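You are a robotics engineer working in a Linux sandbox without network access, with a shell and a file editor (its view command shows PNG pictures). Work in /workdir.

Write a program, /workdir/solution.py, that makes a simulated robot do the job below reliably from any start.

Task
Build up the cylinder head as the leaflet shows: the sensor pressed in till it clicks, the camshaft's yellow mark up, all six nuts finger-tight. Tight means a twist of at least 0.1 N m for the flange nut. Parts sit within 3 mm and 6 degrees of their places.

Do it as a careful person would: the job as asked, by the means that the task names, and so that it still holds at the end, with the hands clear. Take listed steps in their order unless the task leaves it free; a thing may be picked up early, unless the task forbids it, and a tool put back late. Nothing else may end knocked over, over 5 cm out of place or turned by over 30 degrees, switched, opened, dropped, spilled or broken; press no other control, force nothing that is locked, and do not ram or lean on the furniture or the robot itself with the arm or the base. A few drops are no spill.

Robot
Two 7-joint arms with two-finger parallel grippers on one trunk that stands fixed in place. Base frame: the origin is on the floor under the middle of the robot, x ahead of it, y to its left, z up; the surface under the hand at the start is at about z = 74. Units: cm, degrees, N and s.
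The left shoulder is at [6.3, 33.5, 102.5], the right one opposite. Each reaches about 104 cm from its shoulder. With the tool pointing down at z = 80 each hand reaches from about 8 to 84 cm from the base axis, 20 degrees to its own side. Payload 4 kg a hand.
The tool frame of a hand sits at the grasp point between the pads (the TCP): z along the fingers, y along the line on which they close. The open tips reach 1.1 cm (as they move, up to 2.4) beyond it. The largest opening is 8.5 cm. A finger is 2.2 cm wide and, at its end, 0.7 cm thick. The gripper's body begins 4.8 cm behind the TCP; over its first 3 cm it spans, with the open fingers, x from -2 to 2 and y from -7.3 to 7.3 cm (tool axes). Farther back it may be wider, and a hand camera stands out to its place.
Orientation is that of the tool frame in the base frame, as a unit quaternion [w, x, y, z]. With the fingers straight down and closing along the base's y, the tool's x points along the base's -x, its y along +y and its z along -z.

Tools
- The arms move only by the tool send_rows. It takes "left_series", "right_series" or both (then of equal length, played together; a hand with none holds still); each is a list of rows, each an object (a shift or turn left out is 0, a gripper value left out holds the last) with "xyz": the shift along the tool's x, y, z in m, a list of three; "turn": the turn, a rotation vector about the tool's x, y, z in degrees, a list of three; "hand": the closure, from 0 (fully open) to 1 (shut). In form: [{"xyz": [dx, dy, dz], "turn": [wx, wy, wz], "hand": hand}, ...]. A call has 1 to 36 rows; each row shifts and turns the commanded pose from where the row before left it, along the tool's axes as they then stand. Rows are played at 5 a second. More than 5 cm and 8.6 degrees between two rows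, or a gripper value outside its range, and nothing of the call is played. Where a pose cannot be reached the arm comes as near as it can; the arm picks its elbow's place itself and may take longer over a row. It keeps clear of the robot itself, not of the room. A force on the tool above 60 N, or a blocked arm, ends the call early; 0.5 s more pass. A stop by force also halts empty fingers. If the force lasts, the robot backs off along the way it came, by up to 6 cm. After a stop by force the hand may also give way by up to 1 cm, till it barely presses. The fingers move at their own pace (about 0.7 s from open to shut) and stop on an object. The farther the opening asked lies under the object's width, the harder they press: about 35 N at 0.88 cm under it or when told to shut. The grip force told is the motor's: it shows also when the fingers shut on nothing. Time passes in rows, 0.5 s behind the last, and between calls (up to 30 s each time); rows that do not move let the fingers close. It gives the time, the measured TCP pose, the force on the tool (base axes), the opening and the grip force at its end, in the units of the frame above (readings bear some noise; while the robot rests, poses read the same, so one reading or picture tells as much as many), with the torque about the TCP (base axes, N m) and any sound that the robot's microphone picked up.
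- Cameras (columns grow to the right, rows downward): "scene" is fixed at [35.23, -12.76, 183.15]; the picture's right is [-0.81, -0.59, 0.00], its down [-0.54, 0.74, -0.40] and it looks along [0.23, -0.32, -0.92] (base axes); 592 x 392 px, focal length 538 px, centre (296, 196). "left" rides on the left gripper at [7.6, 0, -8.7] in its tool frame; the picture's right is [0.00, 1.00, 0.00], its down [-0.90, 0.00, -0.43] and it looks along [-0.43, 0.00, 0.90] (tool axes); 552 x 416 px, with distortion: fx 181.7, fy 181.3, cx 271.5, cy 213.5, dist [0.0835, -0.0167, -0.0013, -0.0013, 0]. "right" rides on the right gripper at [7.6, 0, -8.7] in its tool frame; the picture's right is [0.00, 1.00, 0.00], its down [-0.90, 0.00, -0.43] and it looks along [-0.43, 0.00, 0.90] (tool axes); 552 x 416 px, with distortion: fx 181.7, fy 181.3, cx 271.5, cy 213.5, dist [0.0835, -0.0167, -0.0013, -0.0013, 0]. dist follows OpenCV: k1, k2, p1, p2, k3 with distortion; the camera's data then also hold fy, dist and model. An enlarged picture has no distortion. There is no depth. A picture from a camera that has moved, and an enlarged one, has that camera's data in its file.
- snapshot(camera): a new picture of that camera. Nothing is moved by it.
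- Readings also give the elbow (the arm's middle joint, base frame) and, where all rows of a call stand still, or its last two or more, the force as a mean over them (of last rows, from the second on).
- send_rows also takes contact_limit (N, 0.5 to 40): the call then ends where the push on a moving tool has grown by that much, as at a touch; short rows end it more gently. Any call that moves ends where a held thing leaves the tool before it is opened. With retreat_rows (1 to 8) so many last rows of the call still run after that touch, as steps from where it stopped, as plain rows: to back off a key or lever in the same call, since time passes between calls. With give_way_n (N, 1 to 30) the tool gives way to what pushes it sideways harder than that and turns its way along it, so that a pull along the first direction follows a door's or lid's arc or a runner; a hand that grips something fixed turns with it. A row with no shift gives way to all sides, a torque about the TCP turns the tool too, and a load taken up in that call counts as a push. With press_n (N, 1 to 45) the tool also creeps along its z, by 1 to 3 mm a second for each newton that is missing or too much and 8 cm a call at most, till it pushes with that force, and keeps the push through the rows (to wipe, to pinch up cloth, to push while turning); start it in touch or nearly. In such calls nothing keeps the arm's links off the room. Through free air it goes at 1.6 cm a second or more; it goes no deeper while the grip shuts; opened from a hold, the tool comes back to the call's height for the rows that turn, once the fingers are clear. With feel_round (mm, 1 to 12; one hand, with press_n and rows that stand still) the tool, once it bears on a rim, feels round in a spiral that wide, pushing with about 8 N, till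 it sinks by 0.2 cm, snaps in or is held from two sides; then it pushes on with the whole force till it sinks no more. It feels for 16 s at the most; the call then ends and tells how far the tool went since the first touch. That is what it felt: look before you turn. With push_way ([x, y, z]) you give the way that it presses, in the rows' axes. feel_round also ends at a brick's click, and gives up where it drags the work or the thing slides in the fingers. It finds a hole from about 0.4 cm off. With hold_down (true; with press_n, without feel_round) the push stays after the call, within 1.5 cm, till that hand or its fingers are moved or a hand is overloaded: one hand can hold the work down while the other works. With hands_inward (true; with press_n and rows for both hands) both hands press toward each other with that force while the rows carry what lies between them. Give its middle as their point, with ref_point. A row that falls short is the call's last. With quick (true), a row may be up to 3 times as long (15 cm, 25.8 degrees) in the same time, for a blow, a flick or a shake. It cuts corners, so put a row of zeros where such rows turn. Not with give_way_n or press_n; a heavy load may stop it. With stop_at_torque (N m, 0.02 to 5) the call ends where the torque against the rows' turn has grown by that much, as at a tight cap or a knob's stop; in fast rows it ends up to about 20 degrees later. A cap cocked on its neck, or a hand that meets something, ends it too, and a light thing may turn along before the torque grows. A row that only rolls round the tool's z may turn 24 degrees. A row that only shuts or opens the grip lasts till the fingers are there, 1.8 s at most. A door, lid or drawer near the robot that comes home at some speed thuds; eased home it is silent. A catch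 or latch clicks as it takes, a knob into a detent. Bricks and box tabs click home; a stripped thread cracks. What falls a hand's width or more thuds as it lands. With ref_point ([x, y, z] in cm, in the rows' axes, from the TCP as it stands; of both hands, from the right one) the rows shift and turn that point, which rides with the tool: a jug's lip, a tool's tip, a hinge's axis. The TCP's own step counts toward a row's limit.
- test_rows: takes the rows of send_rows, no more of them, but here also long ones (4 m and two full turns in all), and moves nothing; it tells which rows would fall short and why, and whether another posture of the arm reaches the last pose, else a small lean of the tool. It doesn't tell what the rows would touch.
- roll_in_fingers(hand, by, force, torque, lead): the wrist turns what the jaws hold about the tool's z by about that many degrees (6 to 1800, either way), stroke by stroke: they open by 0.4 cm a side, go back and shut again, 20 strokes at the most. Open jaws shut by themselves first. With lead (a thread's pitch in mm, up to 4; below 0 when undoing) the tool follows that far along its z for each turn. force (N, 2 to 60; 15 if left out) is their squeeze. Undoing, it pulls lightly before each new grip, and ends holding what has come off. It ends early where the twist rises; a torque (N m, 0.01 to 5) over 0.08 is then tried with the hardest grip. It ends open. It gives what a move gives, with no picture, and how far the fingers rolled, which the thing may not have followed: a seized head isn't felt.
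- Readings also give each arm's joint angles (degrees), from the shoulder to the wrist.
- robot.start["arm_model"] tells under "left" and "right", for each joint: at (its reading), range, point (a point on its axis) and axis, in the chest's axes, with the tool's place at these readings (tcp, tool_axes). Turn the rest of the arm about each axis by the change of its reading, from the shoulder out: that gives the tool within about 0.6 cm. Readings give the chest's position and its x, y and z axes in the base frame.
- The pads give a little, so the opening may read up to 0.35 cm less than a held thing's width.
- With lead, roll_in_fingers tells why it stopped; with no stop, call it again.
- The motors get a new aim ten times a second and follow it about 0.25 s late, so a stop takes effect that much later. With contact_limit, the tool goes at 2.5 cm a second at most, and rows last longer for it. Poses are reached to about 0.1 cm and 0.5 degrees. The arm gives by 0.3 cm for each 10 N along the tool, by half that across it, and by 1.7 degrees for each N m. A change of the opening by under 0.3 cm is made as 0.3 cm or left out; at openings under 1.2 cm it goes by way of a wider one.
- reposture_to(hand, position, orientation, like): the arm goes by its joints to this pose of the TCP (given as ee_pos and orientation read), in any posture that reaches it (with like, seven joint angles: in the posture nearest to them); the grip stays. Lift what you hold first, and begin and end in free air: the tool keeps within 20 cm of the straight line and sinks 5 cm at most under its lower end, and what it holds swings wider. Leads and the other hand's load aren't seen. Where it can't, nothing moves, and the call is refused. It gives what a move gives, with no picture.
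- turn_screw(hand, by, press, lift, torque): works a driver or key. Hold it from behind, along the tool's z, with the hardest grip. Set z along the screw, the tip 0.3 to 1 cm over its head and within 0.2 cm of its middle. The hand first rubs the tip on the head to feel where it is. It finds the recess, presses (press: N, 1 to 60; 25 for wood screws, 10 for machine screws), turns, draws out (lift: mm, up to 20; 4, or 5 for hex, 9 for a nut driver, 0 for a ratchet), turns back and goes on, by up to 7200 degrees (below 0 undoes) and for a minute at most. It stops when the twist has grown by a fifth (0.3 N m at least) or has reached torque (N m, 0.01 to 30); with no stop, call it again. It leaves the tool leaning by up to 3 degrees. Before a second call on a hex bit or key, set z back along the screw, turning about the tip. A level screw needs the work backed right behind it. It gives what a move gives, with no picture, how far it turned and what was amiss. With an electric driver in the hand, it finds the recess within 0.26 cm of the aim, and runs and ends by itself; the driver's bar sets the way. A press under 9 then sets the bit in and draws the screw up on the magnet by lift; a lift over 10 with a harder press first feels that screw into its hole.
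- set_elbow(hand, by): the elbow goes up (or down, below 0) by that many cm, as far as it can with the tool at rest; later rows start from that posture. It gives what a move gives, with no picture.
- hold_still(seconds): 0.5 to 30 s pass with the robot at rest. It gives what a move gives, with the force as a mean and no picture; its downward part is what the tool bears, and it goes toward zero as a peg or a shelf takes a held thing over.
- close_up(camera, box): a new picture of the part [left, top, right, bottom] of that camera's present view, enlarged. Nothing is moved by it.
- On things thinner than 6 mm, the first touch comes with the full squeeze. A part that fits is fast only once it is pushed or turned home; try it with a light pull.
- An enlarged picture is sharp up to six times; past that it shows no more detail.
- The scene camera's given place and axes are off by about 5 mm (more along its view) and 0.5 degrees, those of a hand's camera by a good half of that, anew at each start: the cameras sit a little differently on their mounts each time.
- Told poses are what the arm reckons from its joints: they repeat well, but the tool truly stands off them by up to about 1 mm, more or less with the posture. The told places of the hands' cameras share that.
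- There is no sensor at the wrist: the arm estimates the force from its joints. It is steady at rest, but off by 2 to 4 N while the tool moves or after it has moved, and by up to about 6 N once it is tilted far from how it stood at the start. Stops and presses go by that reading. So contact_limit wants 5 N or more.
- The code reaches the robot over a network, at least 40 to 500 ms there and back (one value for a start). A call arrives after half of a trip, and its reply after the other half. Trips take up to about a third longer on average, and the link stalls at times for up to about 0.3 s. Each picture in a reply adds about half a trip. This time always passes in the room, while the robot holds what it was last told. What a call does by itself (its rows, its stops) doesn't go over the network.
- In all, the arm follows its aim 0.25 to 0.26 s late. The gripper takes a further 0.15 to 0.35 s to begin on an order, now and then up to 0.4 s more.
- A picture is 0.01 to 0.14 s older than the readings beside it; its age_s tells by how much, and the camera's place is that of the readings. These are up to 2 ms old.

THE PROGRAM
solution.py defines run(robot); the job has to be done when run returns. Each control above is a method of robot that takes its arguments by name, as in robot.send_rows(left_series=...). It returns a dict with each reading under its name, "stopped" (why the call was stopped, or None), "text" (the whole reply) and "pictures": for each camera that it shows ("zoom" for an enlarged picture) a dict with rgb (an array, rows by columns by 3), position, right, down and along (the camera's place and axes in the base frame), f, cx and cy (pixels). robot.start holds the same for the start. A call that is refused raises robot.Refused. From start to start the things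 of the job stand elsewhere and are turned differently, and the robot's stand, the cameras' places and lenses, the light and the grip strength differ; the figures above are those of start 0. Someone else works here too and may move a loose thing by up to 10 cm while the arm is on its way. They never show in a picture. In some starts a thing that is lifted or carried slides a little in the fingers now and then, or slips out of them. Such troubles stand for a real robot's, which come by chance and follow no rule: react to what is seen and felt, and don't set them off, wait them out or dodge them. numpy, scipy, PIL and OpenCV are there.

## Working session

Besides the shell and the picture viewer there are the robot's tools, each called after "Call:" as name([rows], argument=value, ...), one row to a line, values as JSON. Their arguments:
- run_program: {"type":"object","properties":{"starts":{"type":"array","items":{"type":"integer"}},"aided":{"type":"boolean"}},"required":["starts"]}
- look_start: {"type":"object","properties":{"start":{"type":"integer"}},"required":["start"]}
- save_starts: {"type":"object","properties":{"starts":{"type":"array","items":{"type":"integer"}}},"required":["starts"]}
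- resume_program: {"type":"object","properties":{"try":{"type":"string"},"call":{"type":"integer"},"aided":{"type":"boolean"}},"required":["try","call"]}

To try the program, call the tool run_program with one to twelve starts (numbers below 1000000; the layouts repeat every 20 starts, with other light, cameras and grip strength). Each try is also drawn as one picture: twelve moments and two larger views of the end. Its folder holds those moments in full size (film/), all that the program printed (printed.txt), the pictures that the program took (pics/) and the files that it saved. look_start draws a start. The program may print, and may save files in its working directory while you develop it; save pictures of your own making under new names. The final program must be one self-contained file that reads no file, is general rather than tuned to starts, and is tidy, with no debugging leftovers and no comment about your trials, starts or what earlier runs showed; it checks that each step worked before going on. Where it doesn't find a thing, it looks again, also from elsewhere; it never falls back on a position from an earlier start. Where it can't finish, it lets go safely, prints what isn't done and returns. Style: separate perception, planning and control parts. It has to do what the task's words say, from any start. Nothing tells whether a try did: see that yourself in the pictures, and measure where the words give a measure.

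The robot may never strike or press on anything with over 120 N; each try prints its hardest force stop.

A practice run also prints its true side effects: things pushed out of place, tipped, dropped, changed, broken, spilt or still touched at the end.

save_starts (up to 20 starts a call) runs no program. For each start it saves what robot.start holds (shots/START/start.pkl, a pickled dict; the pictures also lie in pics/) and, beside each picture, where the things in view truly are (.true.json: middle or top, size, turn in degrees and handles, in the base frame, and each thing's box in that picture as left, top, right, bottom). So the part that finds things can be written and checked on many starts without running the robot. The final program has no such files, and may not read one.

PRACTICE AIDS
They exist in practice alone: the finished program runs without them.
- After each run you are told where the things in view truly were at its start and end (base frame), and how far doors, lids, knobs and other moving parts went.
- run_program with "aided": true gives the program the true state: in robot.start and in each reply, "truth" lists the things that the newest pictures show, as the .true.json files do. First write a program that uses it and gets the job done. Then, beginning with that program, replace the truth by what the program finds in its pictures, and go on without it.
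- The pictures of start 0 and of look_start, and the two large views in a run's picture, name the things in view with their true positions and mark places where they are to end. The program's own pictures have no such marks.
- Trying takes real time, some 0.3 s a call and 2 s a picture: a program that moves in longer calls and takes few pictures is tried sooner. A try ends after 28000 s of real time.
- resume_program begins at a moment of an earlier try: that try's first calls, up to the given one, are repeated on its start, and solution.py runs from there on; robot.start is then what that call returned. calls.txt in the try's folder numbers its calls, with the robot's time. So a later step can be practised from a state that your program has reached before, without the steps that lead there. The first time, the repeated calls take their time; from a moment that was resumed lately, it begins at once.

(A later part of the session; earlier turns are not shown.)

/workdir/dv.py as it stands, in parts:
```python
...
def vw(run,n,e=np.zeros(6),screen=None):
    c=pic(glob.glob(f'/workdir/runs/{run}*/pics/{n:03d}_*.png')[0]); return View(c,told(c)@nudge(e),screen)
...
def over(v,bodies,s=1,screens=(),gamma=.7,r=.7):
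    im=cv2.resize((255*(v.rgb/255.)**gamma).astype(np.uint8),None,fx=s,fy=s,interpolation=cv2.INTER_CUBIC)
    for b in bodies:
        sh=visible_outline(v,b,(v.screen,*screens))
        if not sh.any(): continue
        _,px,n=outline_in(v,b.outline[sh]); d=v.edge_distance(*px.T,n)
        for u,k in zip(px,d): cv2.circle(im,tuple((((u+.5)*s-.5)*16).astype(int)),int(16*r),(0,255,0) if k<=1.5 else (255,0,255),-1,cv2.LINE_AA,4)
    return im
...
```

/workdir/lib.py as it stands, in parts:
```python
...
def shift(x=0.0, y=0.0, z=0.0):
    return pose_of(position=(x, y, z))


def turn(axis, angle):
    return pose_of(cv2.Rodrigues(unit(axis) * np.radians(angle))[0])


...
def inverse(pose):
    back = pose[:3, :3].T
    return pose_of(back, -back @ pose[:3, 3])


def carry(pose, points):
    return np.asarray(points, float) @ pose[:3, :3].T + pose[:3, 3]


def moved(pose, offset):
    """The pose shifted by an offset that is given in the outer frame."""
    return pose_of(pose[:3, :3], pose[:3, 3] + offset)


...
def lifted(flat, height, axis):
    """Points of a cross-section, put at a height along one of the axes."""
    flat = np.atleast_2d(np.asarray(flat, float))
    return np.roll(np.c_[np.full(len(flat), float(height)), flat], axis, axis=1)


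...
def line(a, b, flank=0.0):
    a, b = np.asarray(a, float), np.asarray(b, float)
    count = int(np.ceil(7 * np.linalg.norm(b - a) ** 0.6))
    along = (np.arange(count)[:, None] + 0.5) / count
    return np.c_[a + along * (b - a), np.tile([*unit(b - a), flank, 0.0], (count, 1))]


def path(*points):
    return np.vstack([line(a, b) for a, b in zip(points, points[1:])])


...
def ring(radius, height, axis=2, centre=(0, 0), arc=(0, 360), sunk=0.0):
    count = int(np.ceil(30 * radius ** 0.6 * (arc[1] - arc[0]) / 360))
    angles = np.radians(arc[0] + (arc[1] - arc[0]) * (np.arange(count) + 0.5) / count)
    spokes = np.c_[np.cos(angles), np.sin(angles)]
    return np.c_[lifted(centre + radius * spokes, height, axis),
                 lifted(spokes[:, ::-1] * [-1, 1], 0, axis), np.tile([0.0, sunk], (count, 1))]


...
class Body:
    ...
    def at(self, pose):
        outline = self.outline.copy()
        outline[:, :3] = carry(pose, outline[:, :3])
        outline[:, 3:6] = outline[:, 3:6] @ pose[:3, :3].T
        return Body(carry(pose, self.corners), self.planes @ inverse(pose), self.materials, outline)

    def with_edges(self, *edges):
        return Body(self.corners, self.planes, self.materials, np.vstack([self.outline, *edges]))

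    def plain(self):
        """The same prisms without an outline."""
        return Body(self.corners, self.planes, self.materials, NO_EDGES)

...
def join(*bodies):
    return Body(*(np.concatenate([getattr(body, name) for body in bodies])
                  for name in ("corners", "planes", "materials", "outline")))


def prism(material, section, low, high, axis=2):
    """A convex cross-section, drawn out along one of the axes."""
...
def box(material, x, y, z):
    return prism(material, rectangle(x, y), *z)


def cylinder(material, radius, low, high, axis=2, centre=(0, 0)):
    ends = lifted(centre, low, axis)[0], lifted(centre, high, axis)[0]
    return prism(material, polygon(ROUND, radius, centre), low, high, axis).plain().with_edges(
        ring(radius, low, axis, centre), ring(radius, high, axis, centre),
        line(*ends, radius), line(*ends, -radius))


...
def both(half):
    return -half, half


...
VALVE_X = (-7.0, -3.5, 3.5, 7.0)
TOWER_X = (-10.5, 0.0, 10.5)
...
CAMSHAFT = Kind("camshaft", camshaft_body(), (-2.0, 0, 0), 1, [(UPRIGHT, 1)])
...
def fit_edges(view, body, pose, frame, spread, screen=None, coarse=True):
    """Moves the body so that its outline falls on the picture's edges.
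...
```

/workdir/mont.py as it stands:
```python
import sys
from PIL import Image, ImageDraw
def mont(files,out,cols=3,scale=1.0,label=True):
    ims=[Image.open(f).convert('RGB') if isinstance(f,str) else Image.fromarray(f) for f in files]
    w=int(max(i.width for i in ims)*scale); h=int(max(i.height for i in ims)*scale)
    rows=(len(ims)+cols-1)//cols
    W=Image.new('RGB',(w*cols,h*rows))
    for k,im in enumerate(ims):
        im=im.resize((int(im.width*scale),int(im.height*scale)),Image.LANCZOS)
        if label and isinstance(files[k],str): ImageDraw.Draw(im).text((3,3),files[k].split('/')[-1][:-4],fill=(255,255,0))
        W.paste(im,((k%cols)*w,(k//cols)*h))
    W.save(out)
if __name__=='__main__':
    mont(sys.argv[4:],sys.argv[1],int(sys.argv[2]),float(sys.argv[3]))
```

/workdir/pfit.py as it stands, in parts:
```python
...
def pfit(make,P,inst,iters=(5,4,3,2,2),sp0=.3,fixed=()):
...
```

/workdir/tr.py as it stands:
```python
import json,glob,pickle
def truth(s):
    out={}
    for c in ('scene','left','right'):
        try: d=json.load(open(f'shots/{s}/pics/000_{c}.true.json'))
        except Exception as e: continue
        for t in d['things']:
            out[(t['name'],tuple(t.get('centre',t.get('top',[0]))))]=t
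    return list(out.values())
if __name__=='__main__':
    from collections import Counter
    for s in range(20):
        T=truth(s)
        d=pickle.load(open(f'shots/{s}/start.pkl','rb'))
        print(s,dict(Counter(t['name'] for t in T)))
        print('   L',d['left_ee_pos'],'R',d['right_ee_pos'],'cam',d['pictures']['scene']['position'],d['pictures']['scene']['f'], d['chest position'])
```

View /workdir/v/a.png

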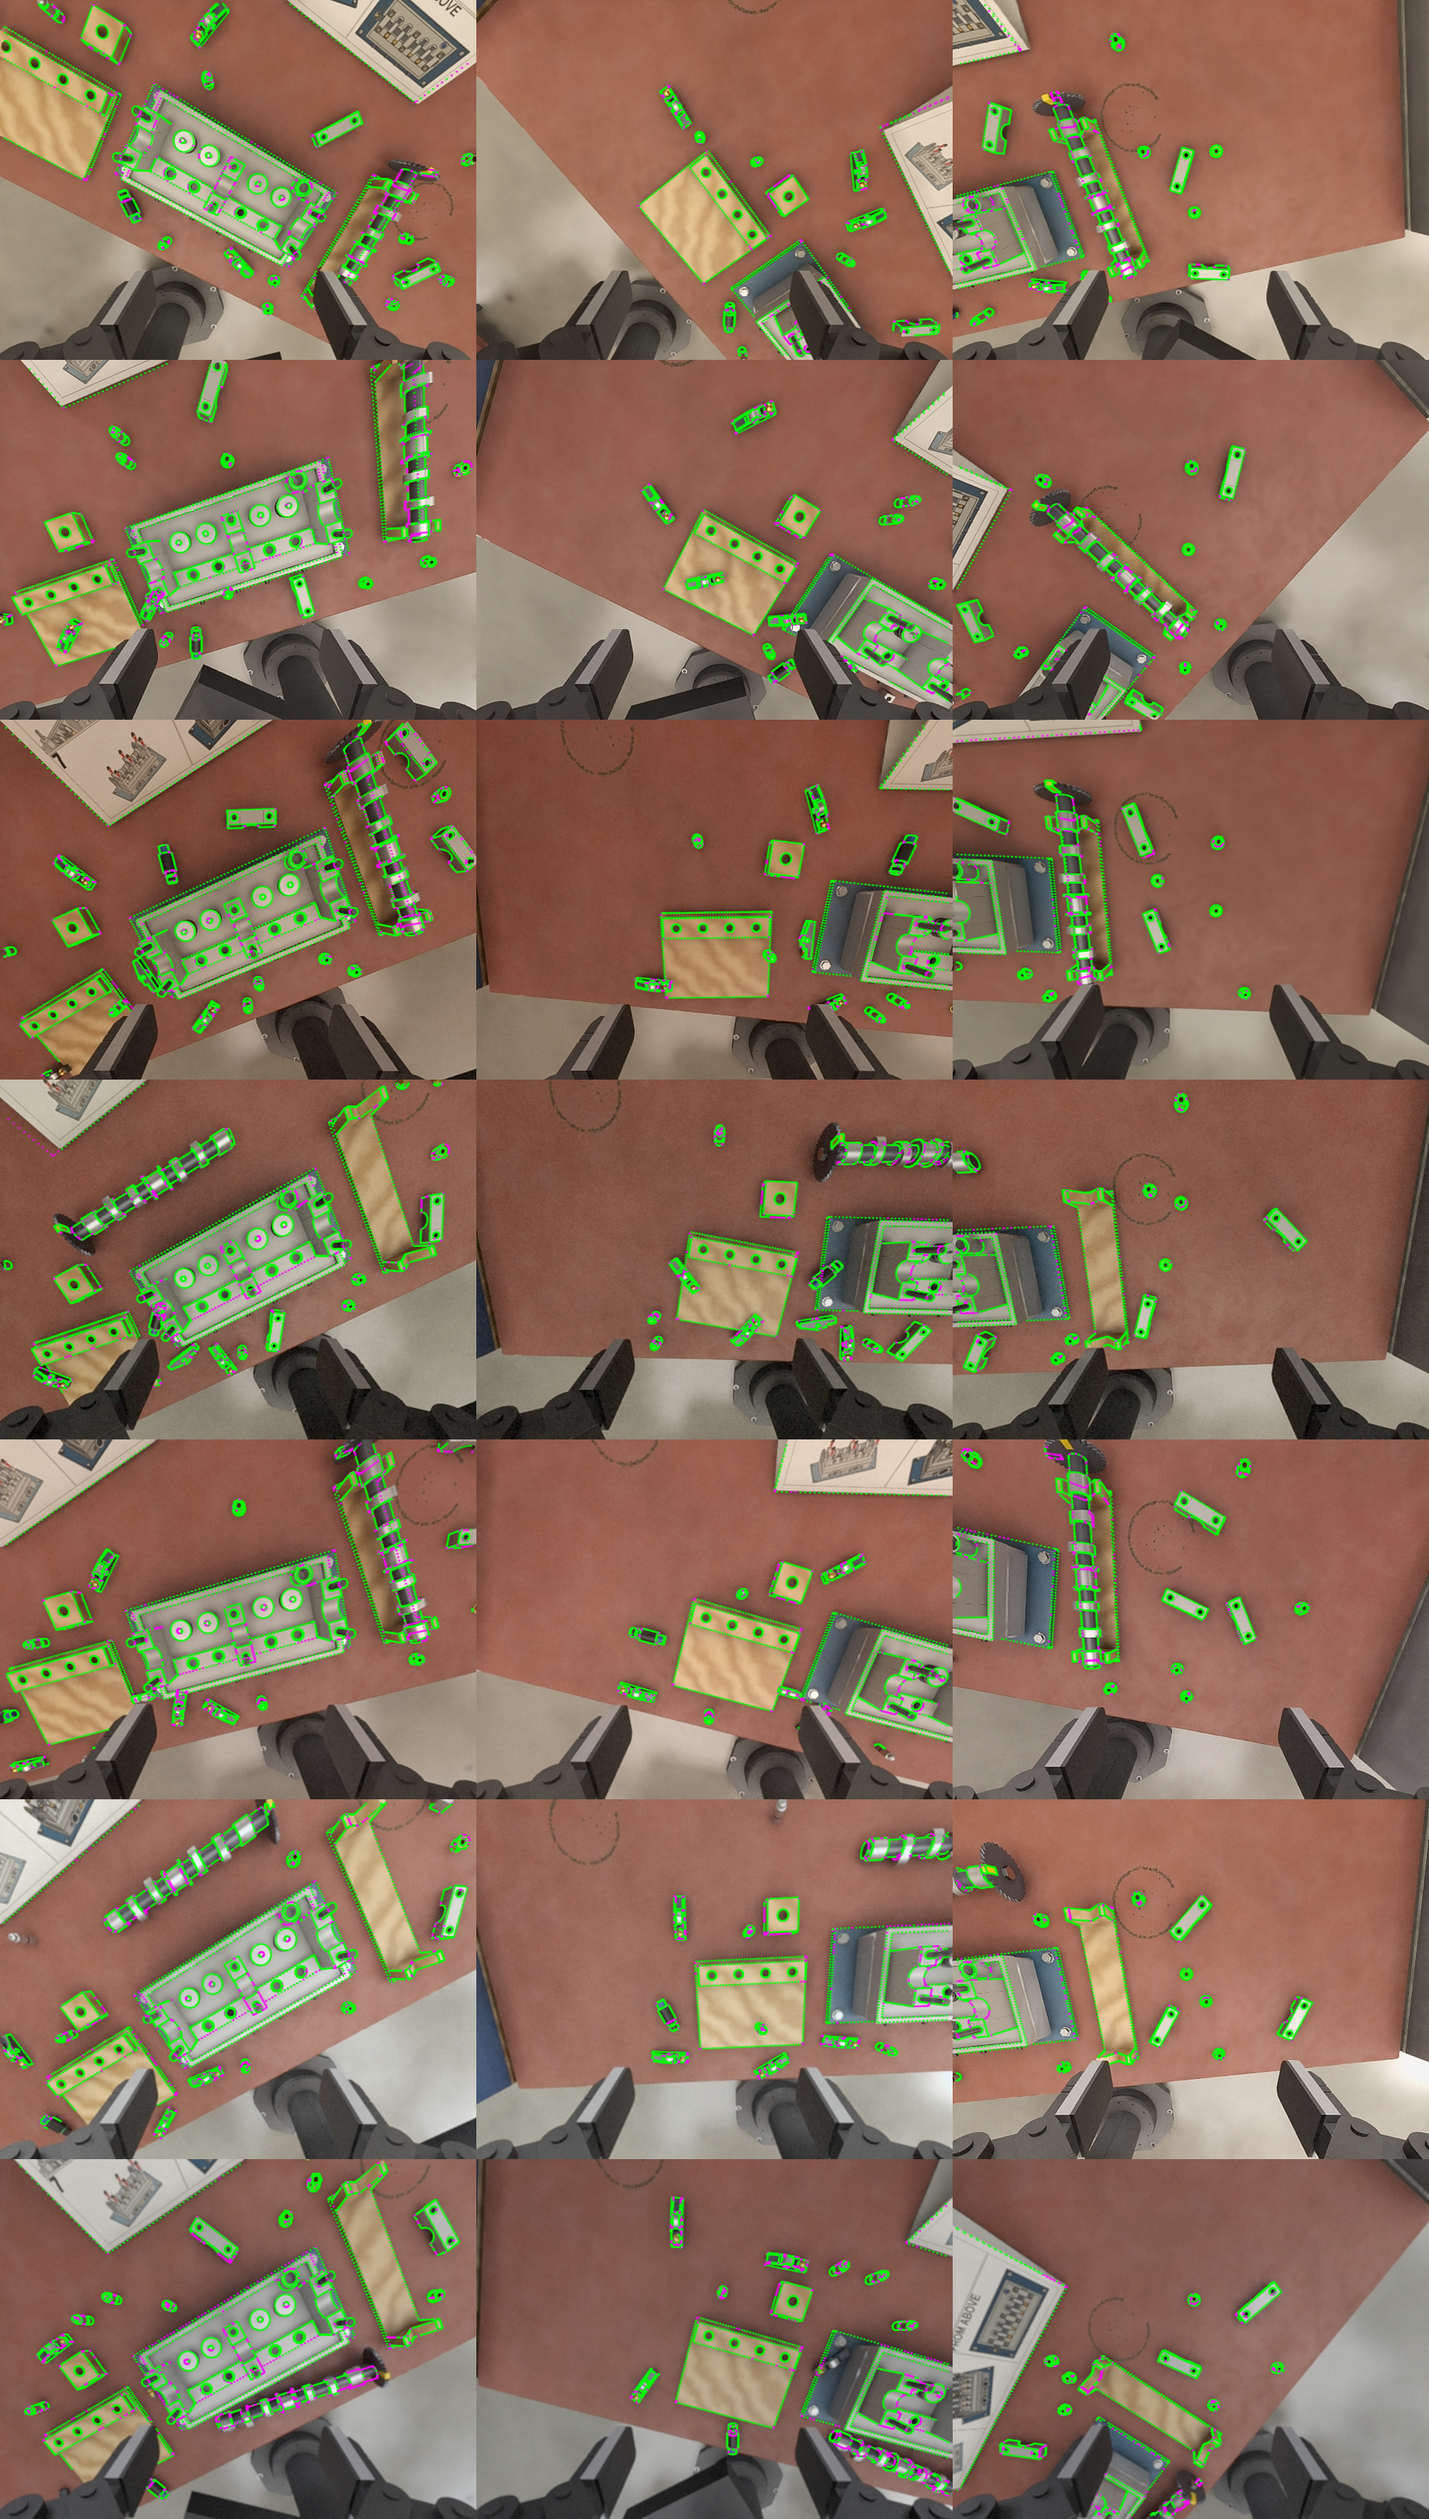

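```bash
cd /workdir; export OMP_NUM_THREADS=1 OPENBLAS_NUM_THREADS=1; python3 mont.py v/b.png 4 0.6 runs/006_start3/pics/0{26,27,28,29,34,35,36,37,42,43,44,45,49,50,51,52}_zoom.png
```

```text
(no output)
```

View /workdir/v/b.png

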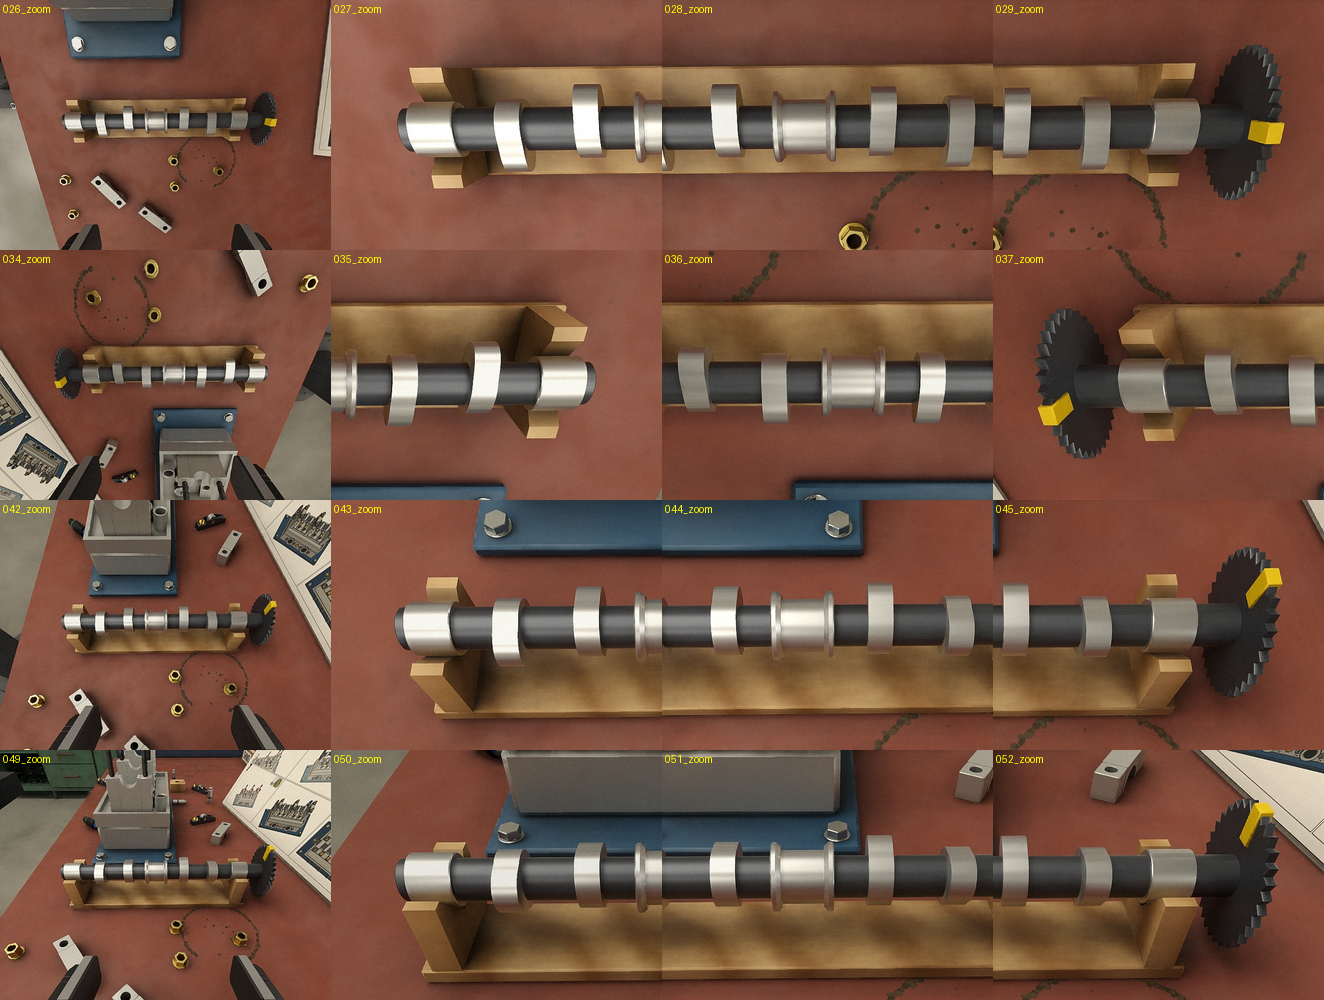

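```bash
cd /workdir; cat pfit.py | head -70
```

```text
"""dev: fit shape parameters over many instances. inst: list of (pose, [views], screen, spread6)"""
from dv import *
def pfit(make,P,inst,iters=(5,4,3,2,2),sp0=.3,fixed=()):
    names=list(P); n0=len(P); x=np.r_[list(P.values()),np.zeros(6*len(inst))]; x0=x.copy()
    sp=np.r_[[1e-4 if k in fixed else sp0 for k in names],np.concatenate([i[3] for i in inst])]
    import lib
    oline,oring=lib.line,lib.ring
    for r in iters:
        # fixed sample counts: record counts on first build, replay on the others
        counts=[]; oc=np.ceil
        def rec(v): c=oc(v); counts.append(c); return c
        np.ceil=rec; b0=make(**dict(zip(names,x[:n0]))); Bs=[]
        for j in range(n0):
            it=iter(counts); np.ceil=lambda v: next(it); Bs.append(make(**dict(zip(names,x[:n0]+.003*np.eye(n0)[j]))))
        np.ceil=oc; J=[];O=[];T=[]
        for i,(pose,views,screen,_) in enumerate(inst):
            e=x[n0+6*i:n0+6*i+6]
            for v in views:
                b=b0.at(pose@nudge(e)); sh=visible_outline(v,b,(v.screen,screen))
                if sh.sum()<10: continue
                _,px,nr=outline_in(v,b.outline[sh]); off,tr=v.nearest_edges(px,nr,r); Jk=np.zeros((len(px),len(x)))
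                d=lambda bb: ((outline_in(v,bb.outline[sh])[1]-px)*nr).sum(1)/.003
                for j in range(n0): Jk[:,j]=d(Bs[j].at(pose@nudge(e)))
                for j in range(6): Jk[:,n0+6*i+j]=d(b0.at(pose@nudge(e+.003*np.eye(6)[j])))
                J.append(Jk);O.append(off);T.append(tr)
        J=np.vstack(J);O=np.concatenate(O);T=np.concatenate(T); d=np.zeros(len(x))
        for _ in range(6):
            w=T/(1+((J@d-O)/(.4*r))**2)**2; A=J.T@(J*w[:,None])+np.diag(1/sp**2); d=np.linalg.solve(A,J.T@(w*O)-(x-x0)/sp**2)
        x+=d
    sd=np.sqrt(np.diag(np.linalg.inv(A)))
    print({k:(round(float(v),3),round(float(s),3)) for k,v,s in zip(names,x,sd)})
    return dict(zip(names,x)),[i[0]@nudge(x[n0+6*k:n0+6*k+6]) for k,i in enumerate(inst)]
```

```bash
cd /workdir; export OMP_NUM_THREADS=1 OPENBLAS_NUM_THREADS=1; cat > /tmp/q.py <<'E'
import sys; sys.path.insert(0,'/workdir')
from pfit import *
import lib
def lobe(x,angle,rb,e,rn,hw):
    a=np.degrees(np.arccos((rb-rn)/e))
    pts=lambda r,c,l,h,n: np.array(c)+r*np.c_[np.cos(np.radians(np.linspace(l,h,n))),np.sin(np.radians(np.linspace(l,h,n)))]
    sec=np.vstack([pts(rn,(e,0),-a,a,4),pts(rb,(0,0),a,360-a,8)])
    ed=[]
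    for f in (x-hw,x+hw):
        ed+=[lib.ring(rn,f,0,(e,0),(-a,a)),lib.ring(rb,f,0,(0,0),(a,360-a)),lib.line(*lifted(sec[3:5],f,0)),lib.line(*lifted(sec[[-1,0]],f,0))]
    for r,c in((rb,0),(rn,e)): ed+=[lib.line((x-hw,c,0),(x+hw,c,0),s*r) for s in(-1,1)]
    return prism('alloy',sec,x-hw,x+hw,0).plain().with_edges(*ed).at(turn(X,angle*30))
def make(rb,e,rn,hw,a0,a1,a2,a3,jr,jw,sr,c0,c1,cr,m0,m1,mw,mz0,mz1,end):
    pieces=[cylinder("dark",3.1,-13.85,-13.44,0).plain(),cylinder("alloy",0.9,-14.4,-13.85,0).plain(),box("brass",(m0,m1),both(mw),(mz0,mz1))]
    bands=[(x-jw,x+jw,jr) for x in TOWER_X]+[(-c1,-c0,cr),(c0,c1,cr)]
    pieces+=[cylinder("alloy",r,l,h,0) for l,h,r in bands]
    pieces+=[lobe(x,a,rb,e,rn,hw) for x,a in zip(VALVE_X,(a0,a1,a2,a3))]
    bands+=[(x-hw,x+hw,0) for x in VALVE_X]
    ends=np.sort([-13.44,end,*np.ravel(np.array(bands)[:,:2])]).reshape(-1,2)
    pieces+=[cylinder("dark",sr,l,h,0) for l,h in ends if h-l>.3]
    return join(*pieces)
V=[vw('006',n,eR) for n in (27,28,29,35,36,37,43,44,45,50,51,52)]
from tr import truth
t=[t for t in truth(3) if t['name']=='camshaft'][0]
pose=moved(turn(Z,t['yaw']),t['centre']); pose=pose@shift(1.2,0,0)
f=fit_edges(V[1],CAMSHAFT.body,pose,pose,(.3,.2,.05,.1,.3,1)); print(f.support,f.pose[:3,3],t['centre']); pose=f.pose
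P=dict(rb=1.3,e=.9,rn=.9,hw=.54,a0=.3,a1=5.7,a2=5.7,a3=.3,jr=1.2,jw=1.0,sr=.95,c0=1.18,c1=1.39,cr=1.56,m0=-13.97,m1=-13.37,mw=.4,mz0=1.75,mz1=3.32,end=12.)
P,(pose,)=pfit(make,P,[(pose,V,None,[.2,.2,.2,2,1,1])],iters=(8,6,5,4,3,3,2,2),sp0=.5)
print(pose.round(3),carry(inverse(pose),t['centre']))
b=make(**P).at(pose)
mont([over(V[i],[b],1) for i in (0,1,2,3,7,11)],'v/a.png',3,.9)
E
python3 /tmp/q.py
```

```text
0.7867494824016563 [ 70.06686512 -21.96244266  78.0784393 ] [71.2, -22.1, 78.1]
{'rb': (1.295, 0.002), 'e': (0.905, 0.011), 'rn': (0.981, 0.009), 'hw': (0.553, 0.001), 'a0': (0.971, 0.014), 'a1': (5.776, 0.023), 'a2': (5.667, 0.018), 'a3': (0.152, 0.018), 'jr': (1.2, 0.002), 'jw': (0.958, 0.002), 'sr': (0.938, 0.001), 'c0': (1.167, 0.002), 'c1': (1.388, 0.002), 'cr': (1.55, 0.004), 'm0': (-14.014, 0.009), 'm1': (-13.421, 0.006), 'mw': (0.407, 0.003), 'mz0': (1.705, 0.014), 'mz1': (3.284, 0.009), 'end': (11.96, 0.006)}
[[-1.0000e+00  6.0000e-03 -1.0000e-03  7.0065e+01]
 [-6.0000e-03 -1.0000e+00  2.0000e-03 -2.1964e+01]
 [-1.0000e-03  2.0000e-03  1.0000e+00  7.8140e+01]
 [ 0.0000e+00  0.0000e+00  0.0000e+00  1.0000e+00]] [-1.13450118  0.14197227 -0.04121299]
```

View /workdir/v/a.png

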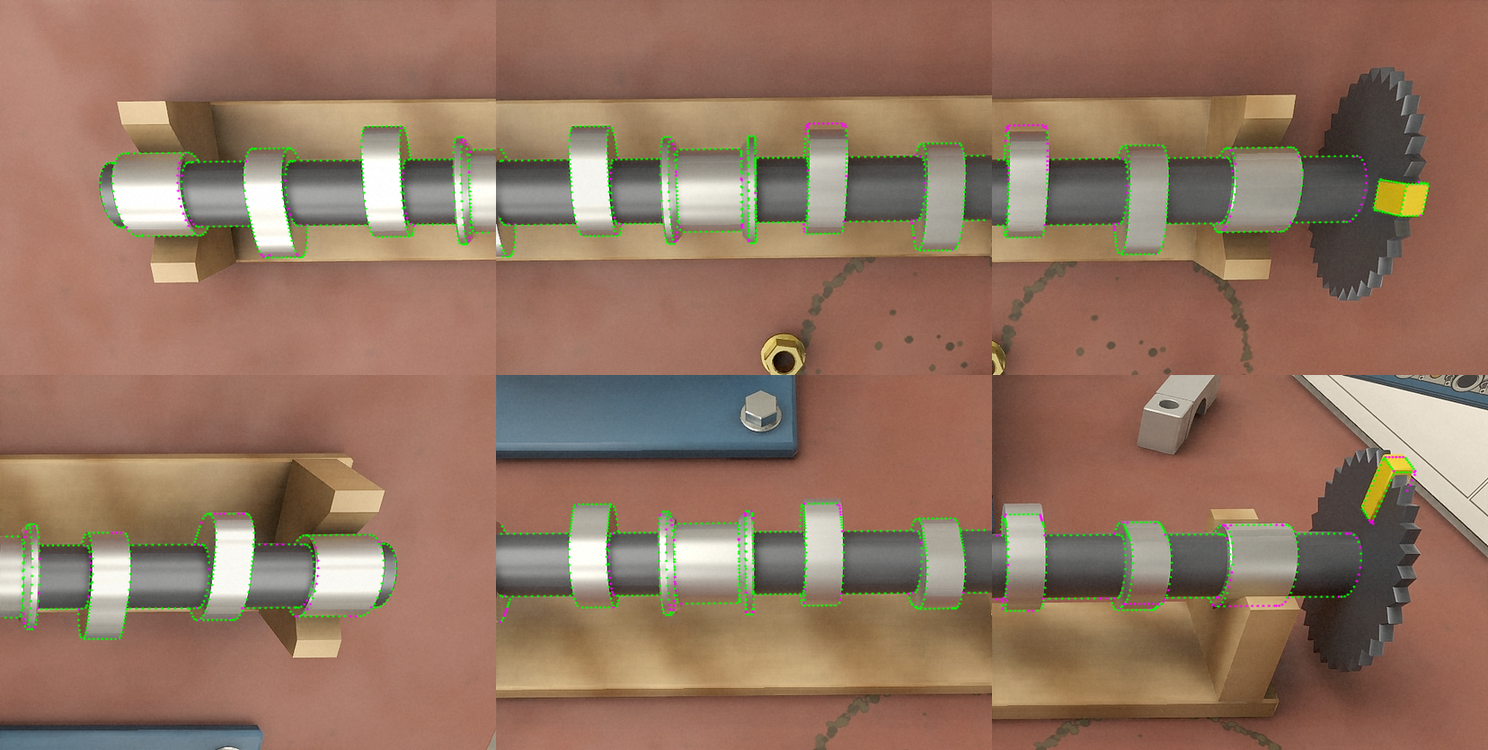

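```bash
cd /workdir; export OMP_NUM_THREADS=1 OPENBLAS_NUM_THREADS=1; sed -i 's/a0=.3,a1=5.7,a2=5.7,a3=.3/a0=1.2,a1=4.7,a2=5.6,a3=.3/; s/e=.9,rn=.9/e=1.1,rn=.8/; s/iters=(8,6,5,4,3,3,2,2)/iters=(6,5,4,3,3,3,2,2,2)/' /tmp/q.py; python3 /tmp/q.py; sed -i 's/a0=1.2,a1=4.7,a2=5.6,a3=.3/a0=1.,a1=5,a2=5.8,a3=.2/; s/e=1.1,rn=.8/e=1.3,rn=.6/' /tmp/q.py; python3 /tmp/q.py
```

```text
0.7867494824016563 [ 70.06686512 -21.96244266  78.0784393 ] [71.2, -22.1, 78.1]
{'rb': (1.294, 0.002), 'e': (0.911, 0.01), 'rn': (0.975, 0.009), 'hw': (0.554, 0.001), 'a0': (0.971, 0.013), 'a1': (4.847, 0.022), 'a2': (5.671, 0.019), 'a3': (0.15, 0.018), 'jr': (1.2, 0.002), 'jw': (0.96, 0.002), 'sr': (0.939, 0.001), 'c0': (1.167, 0.002), 'c1': (1.39, 0.002), 'cr': (1.548, 0.004), 'm0': (-14.018, 0.009), 'm1': (-13.425, 0.006), 'mw': (0.407, 0.003), 'mz0': (1.7, 0.014), 'mz1': (3.28, 0.009), 'end': (11.961, 0.006)}
[[-1.0000e+00  5.0000e-03 -1.0000e-03  7.0063e+01]
 [-5.0000e-03 -1.0000e+00  2.0000e-03 -2.1964e+01]
 [-1.0000e-03  2.0000e-03  1.0000e+00  7.8138e+01]
 [ 0.0000e+00  0.0000e+00  0.0000e+00  1.0000e+00]] [-1.13653719  0.14232062 -0.03971152]
0.7867494824016563 [ 70.06686512 -21.96244266  78.0784393 ] [71.2, -22.1, 78.1]
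{'rb': (1.294, 0.002), 'e': (0.912, 0.01), 'rn': (0.975, 0.009), 'hw': (0.554, 0.001), 'a0': (0.97, 0.013), 'a1': (4.848, 0.022), 'a2': (5.672, 0.019), 'a3': (0.15, 0.018), 'jr': (1.2, 0.002), 'jw': (0.96, 0.002), 'sr': (0.939, 0.001), 'c0': (1.167, 0.002), 'c1': (1.39, 0.002), 'cr': (1.548, 0.004), 'm0': (-14.018, 0.009), 'm1': (-13.425, 0.006), 'mw': (0.407, 0.003), 'mz0': (1.699, 0.014), 'mz1': (3.28, 0.009), 'end': (11.961, 0.006)}
[[-1.0000e+00  5.0000e-03 -1.0000e-03  7.0063e+01]
 [-5.0000e-03 -1.0000e+00  2.0000e-03 -2.1964e+01]
 [-1.0000e-03  2.0000e-03  1.0000e+00  7.8138e+01]
 [ 0.0000e+00  0.0000e+00  0.0000e+00  1.0000e+00]] [-1.13655255  0.14230376 -0.03990562]
```

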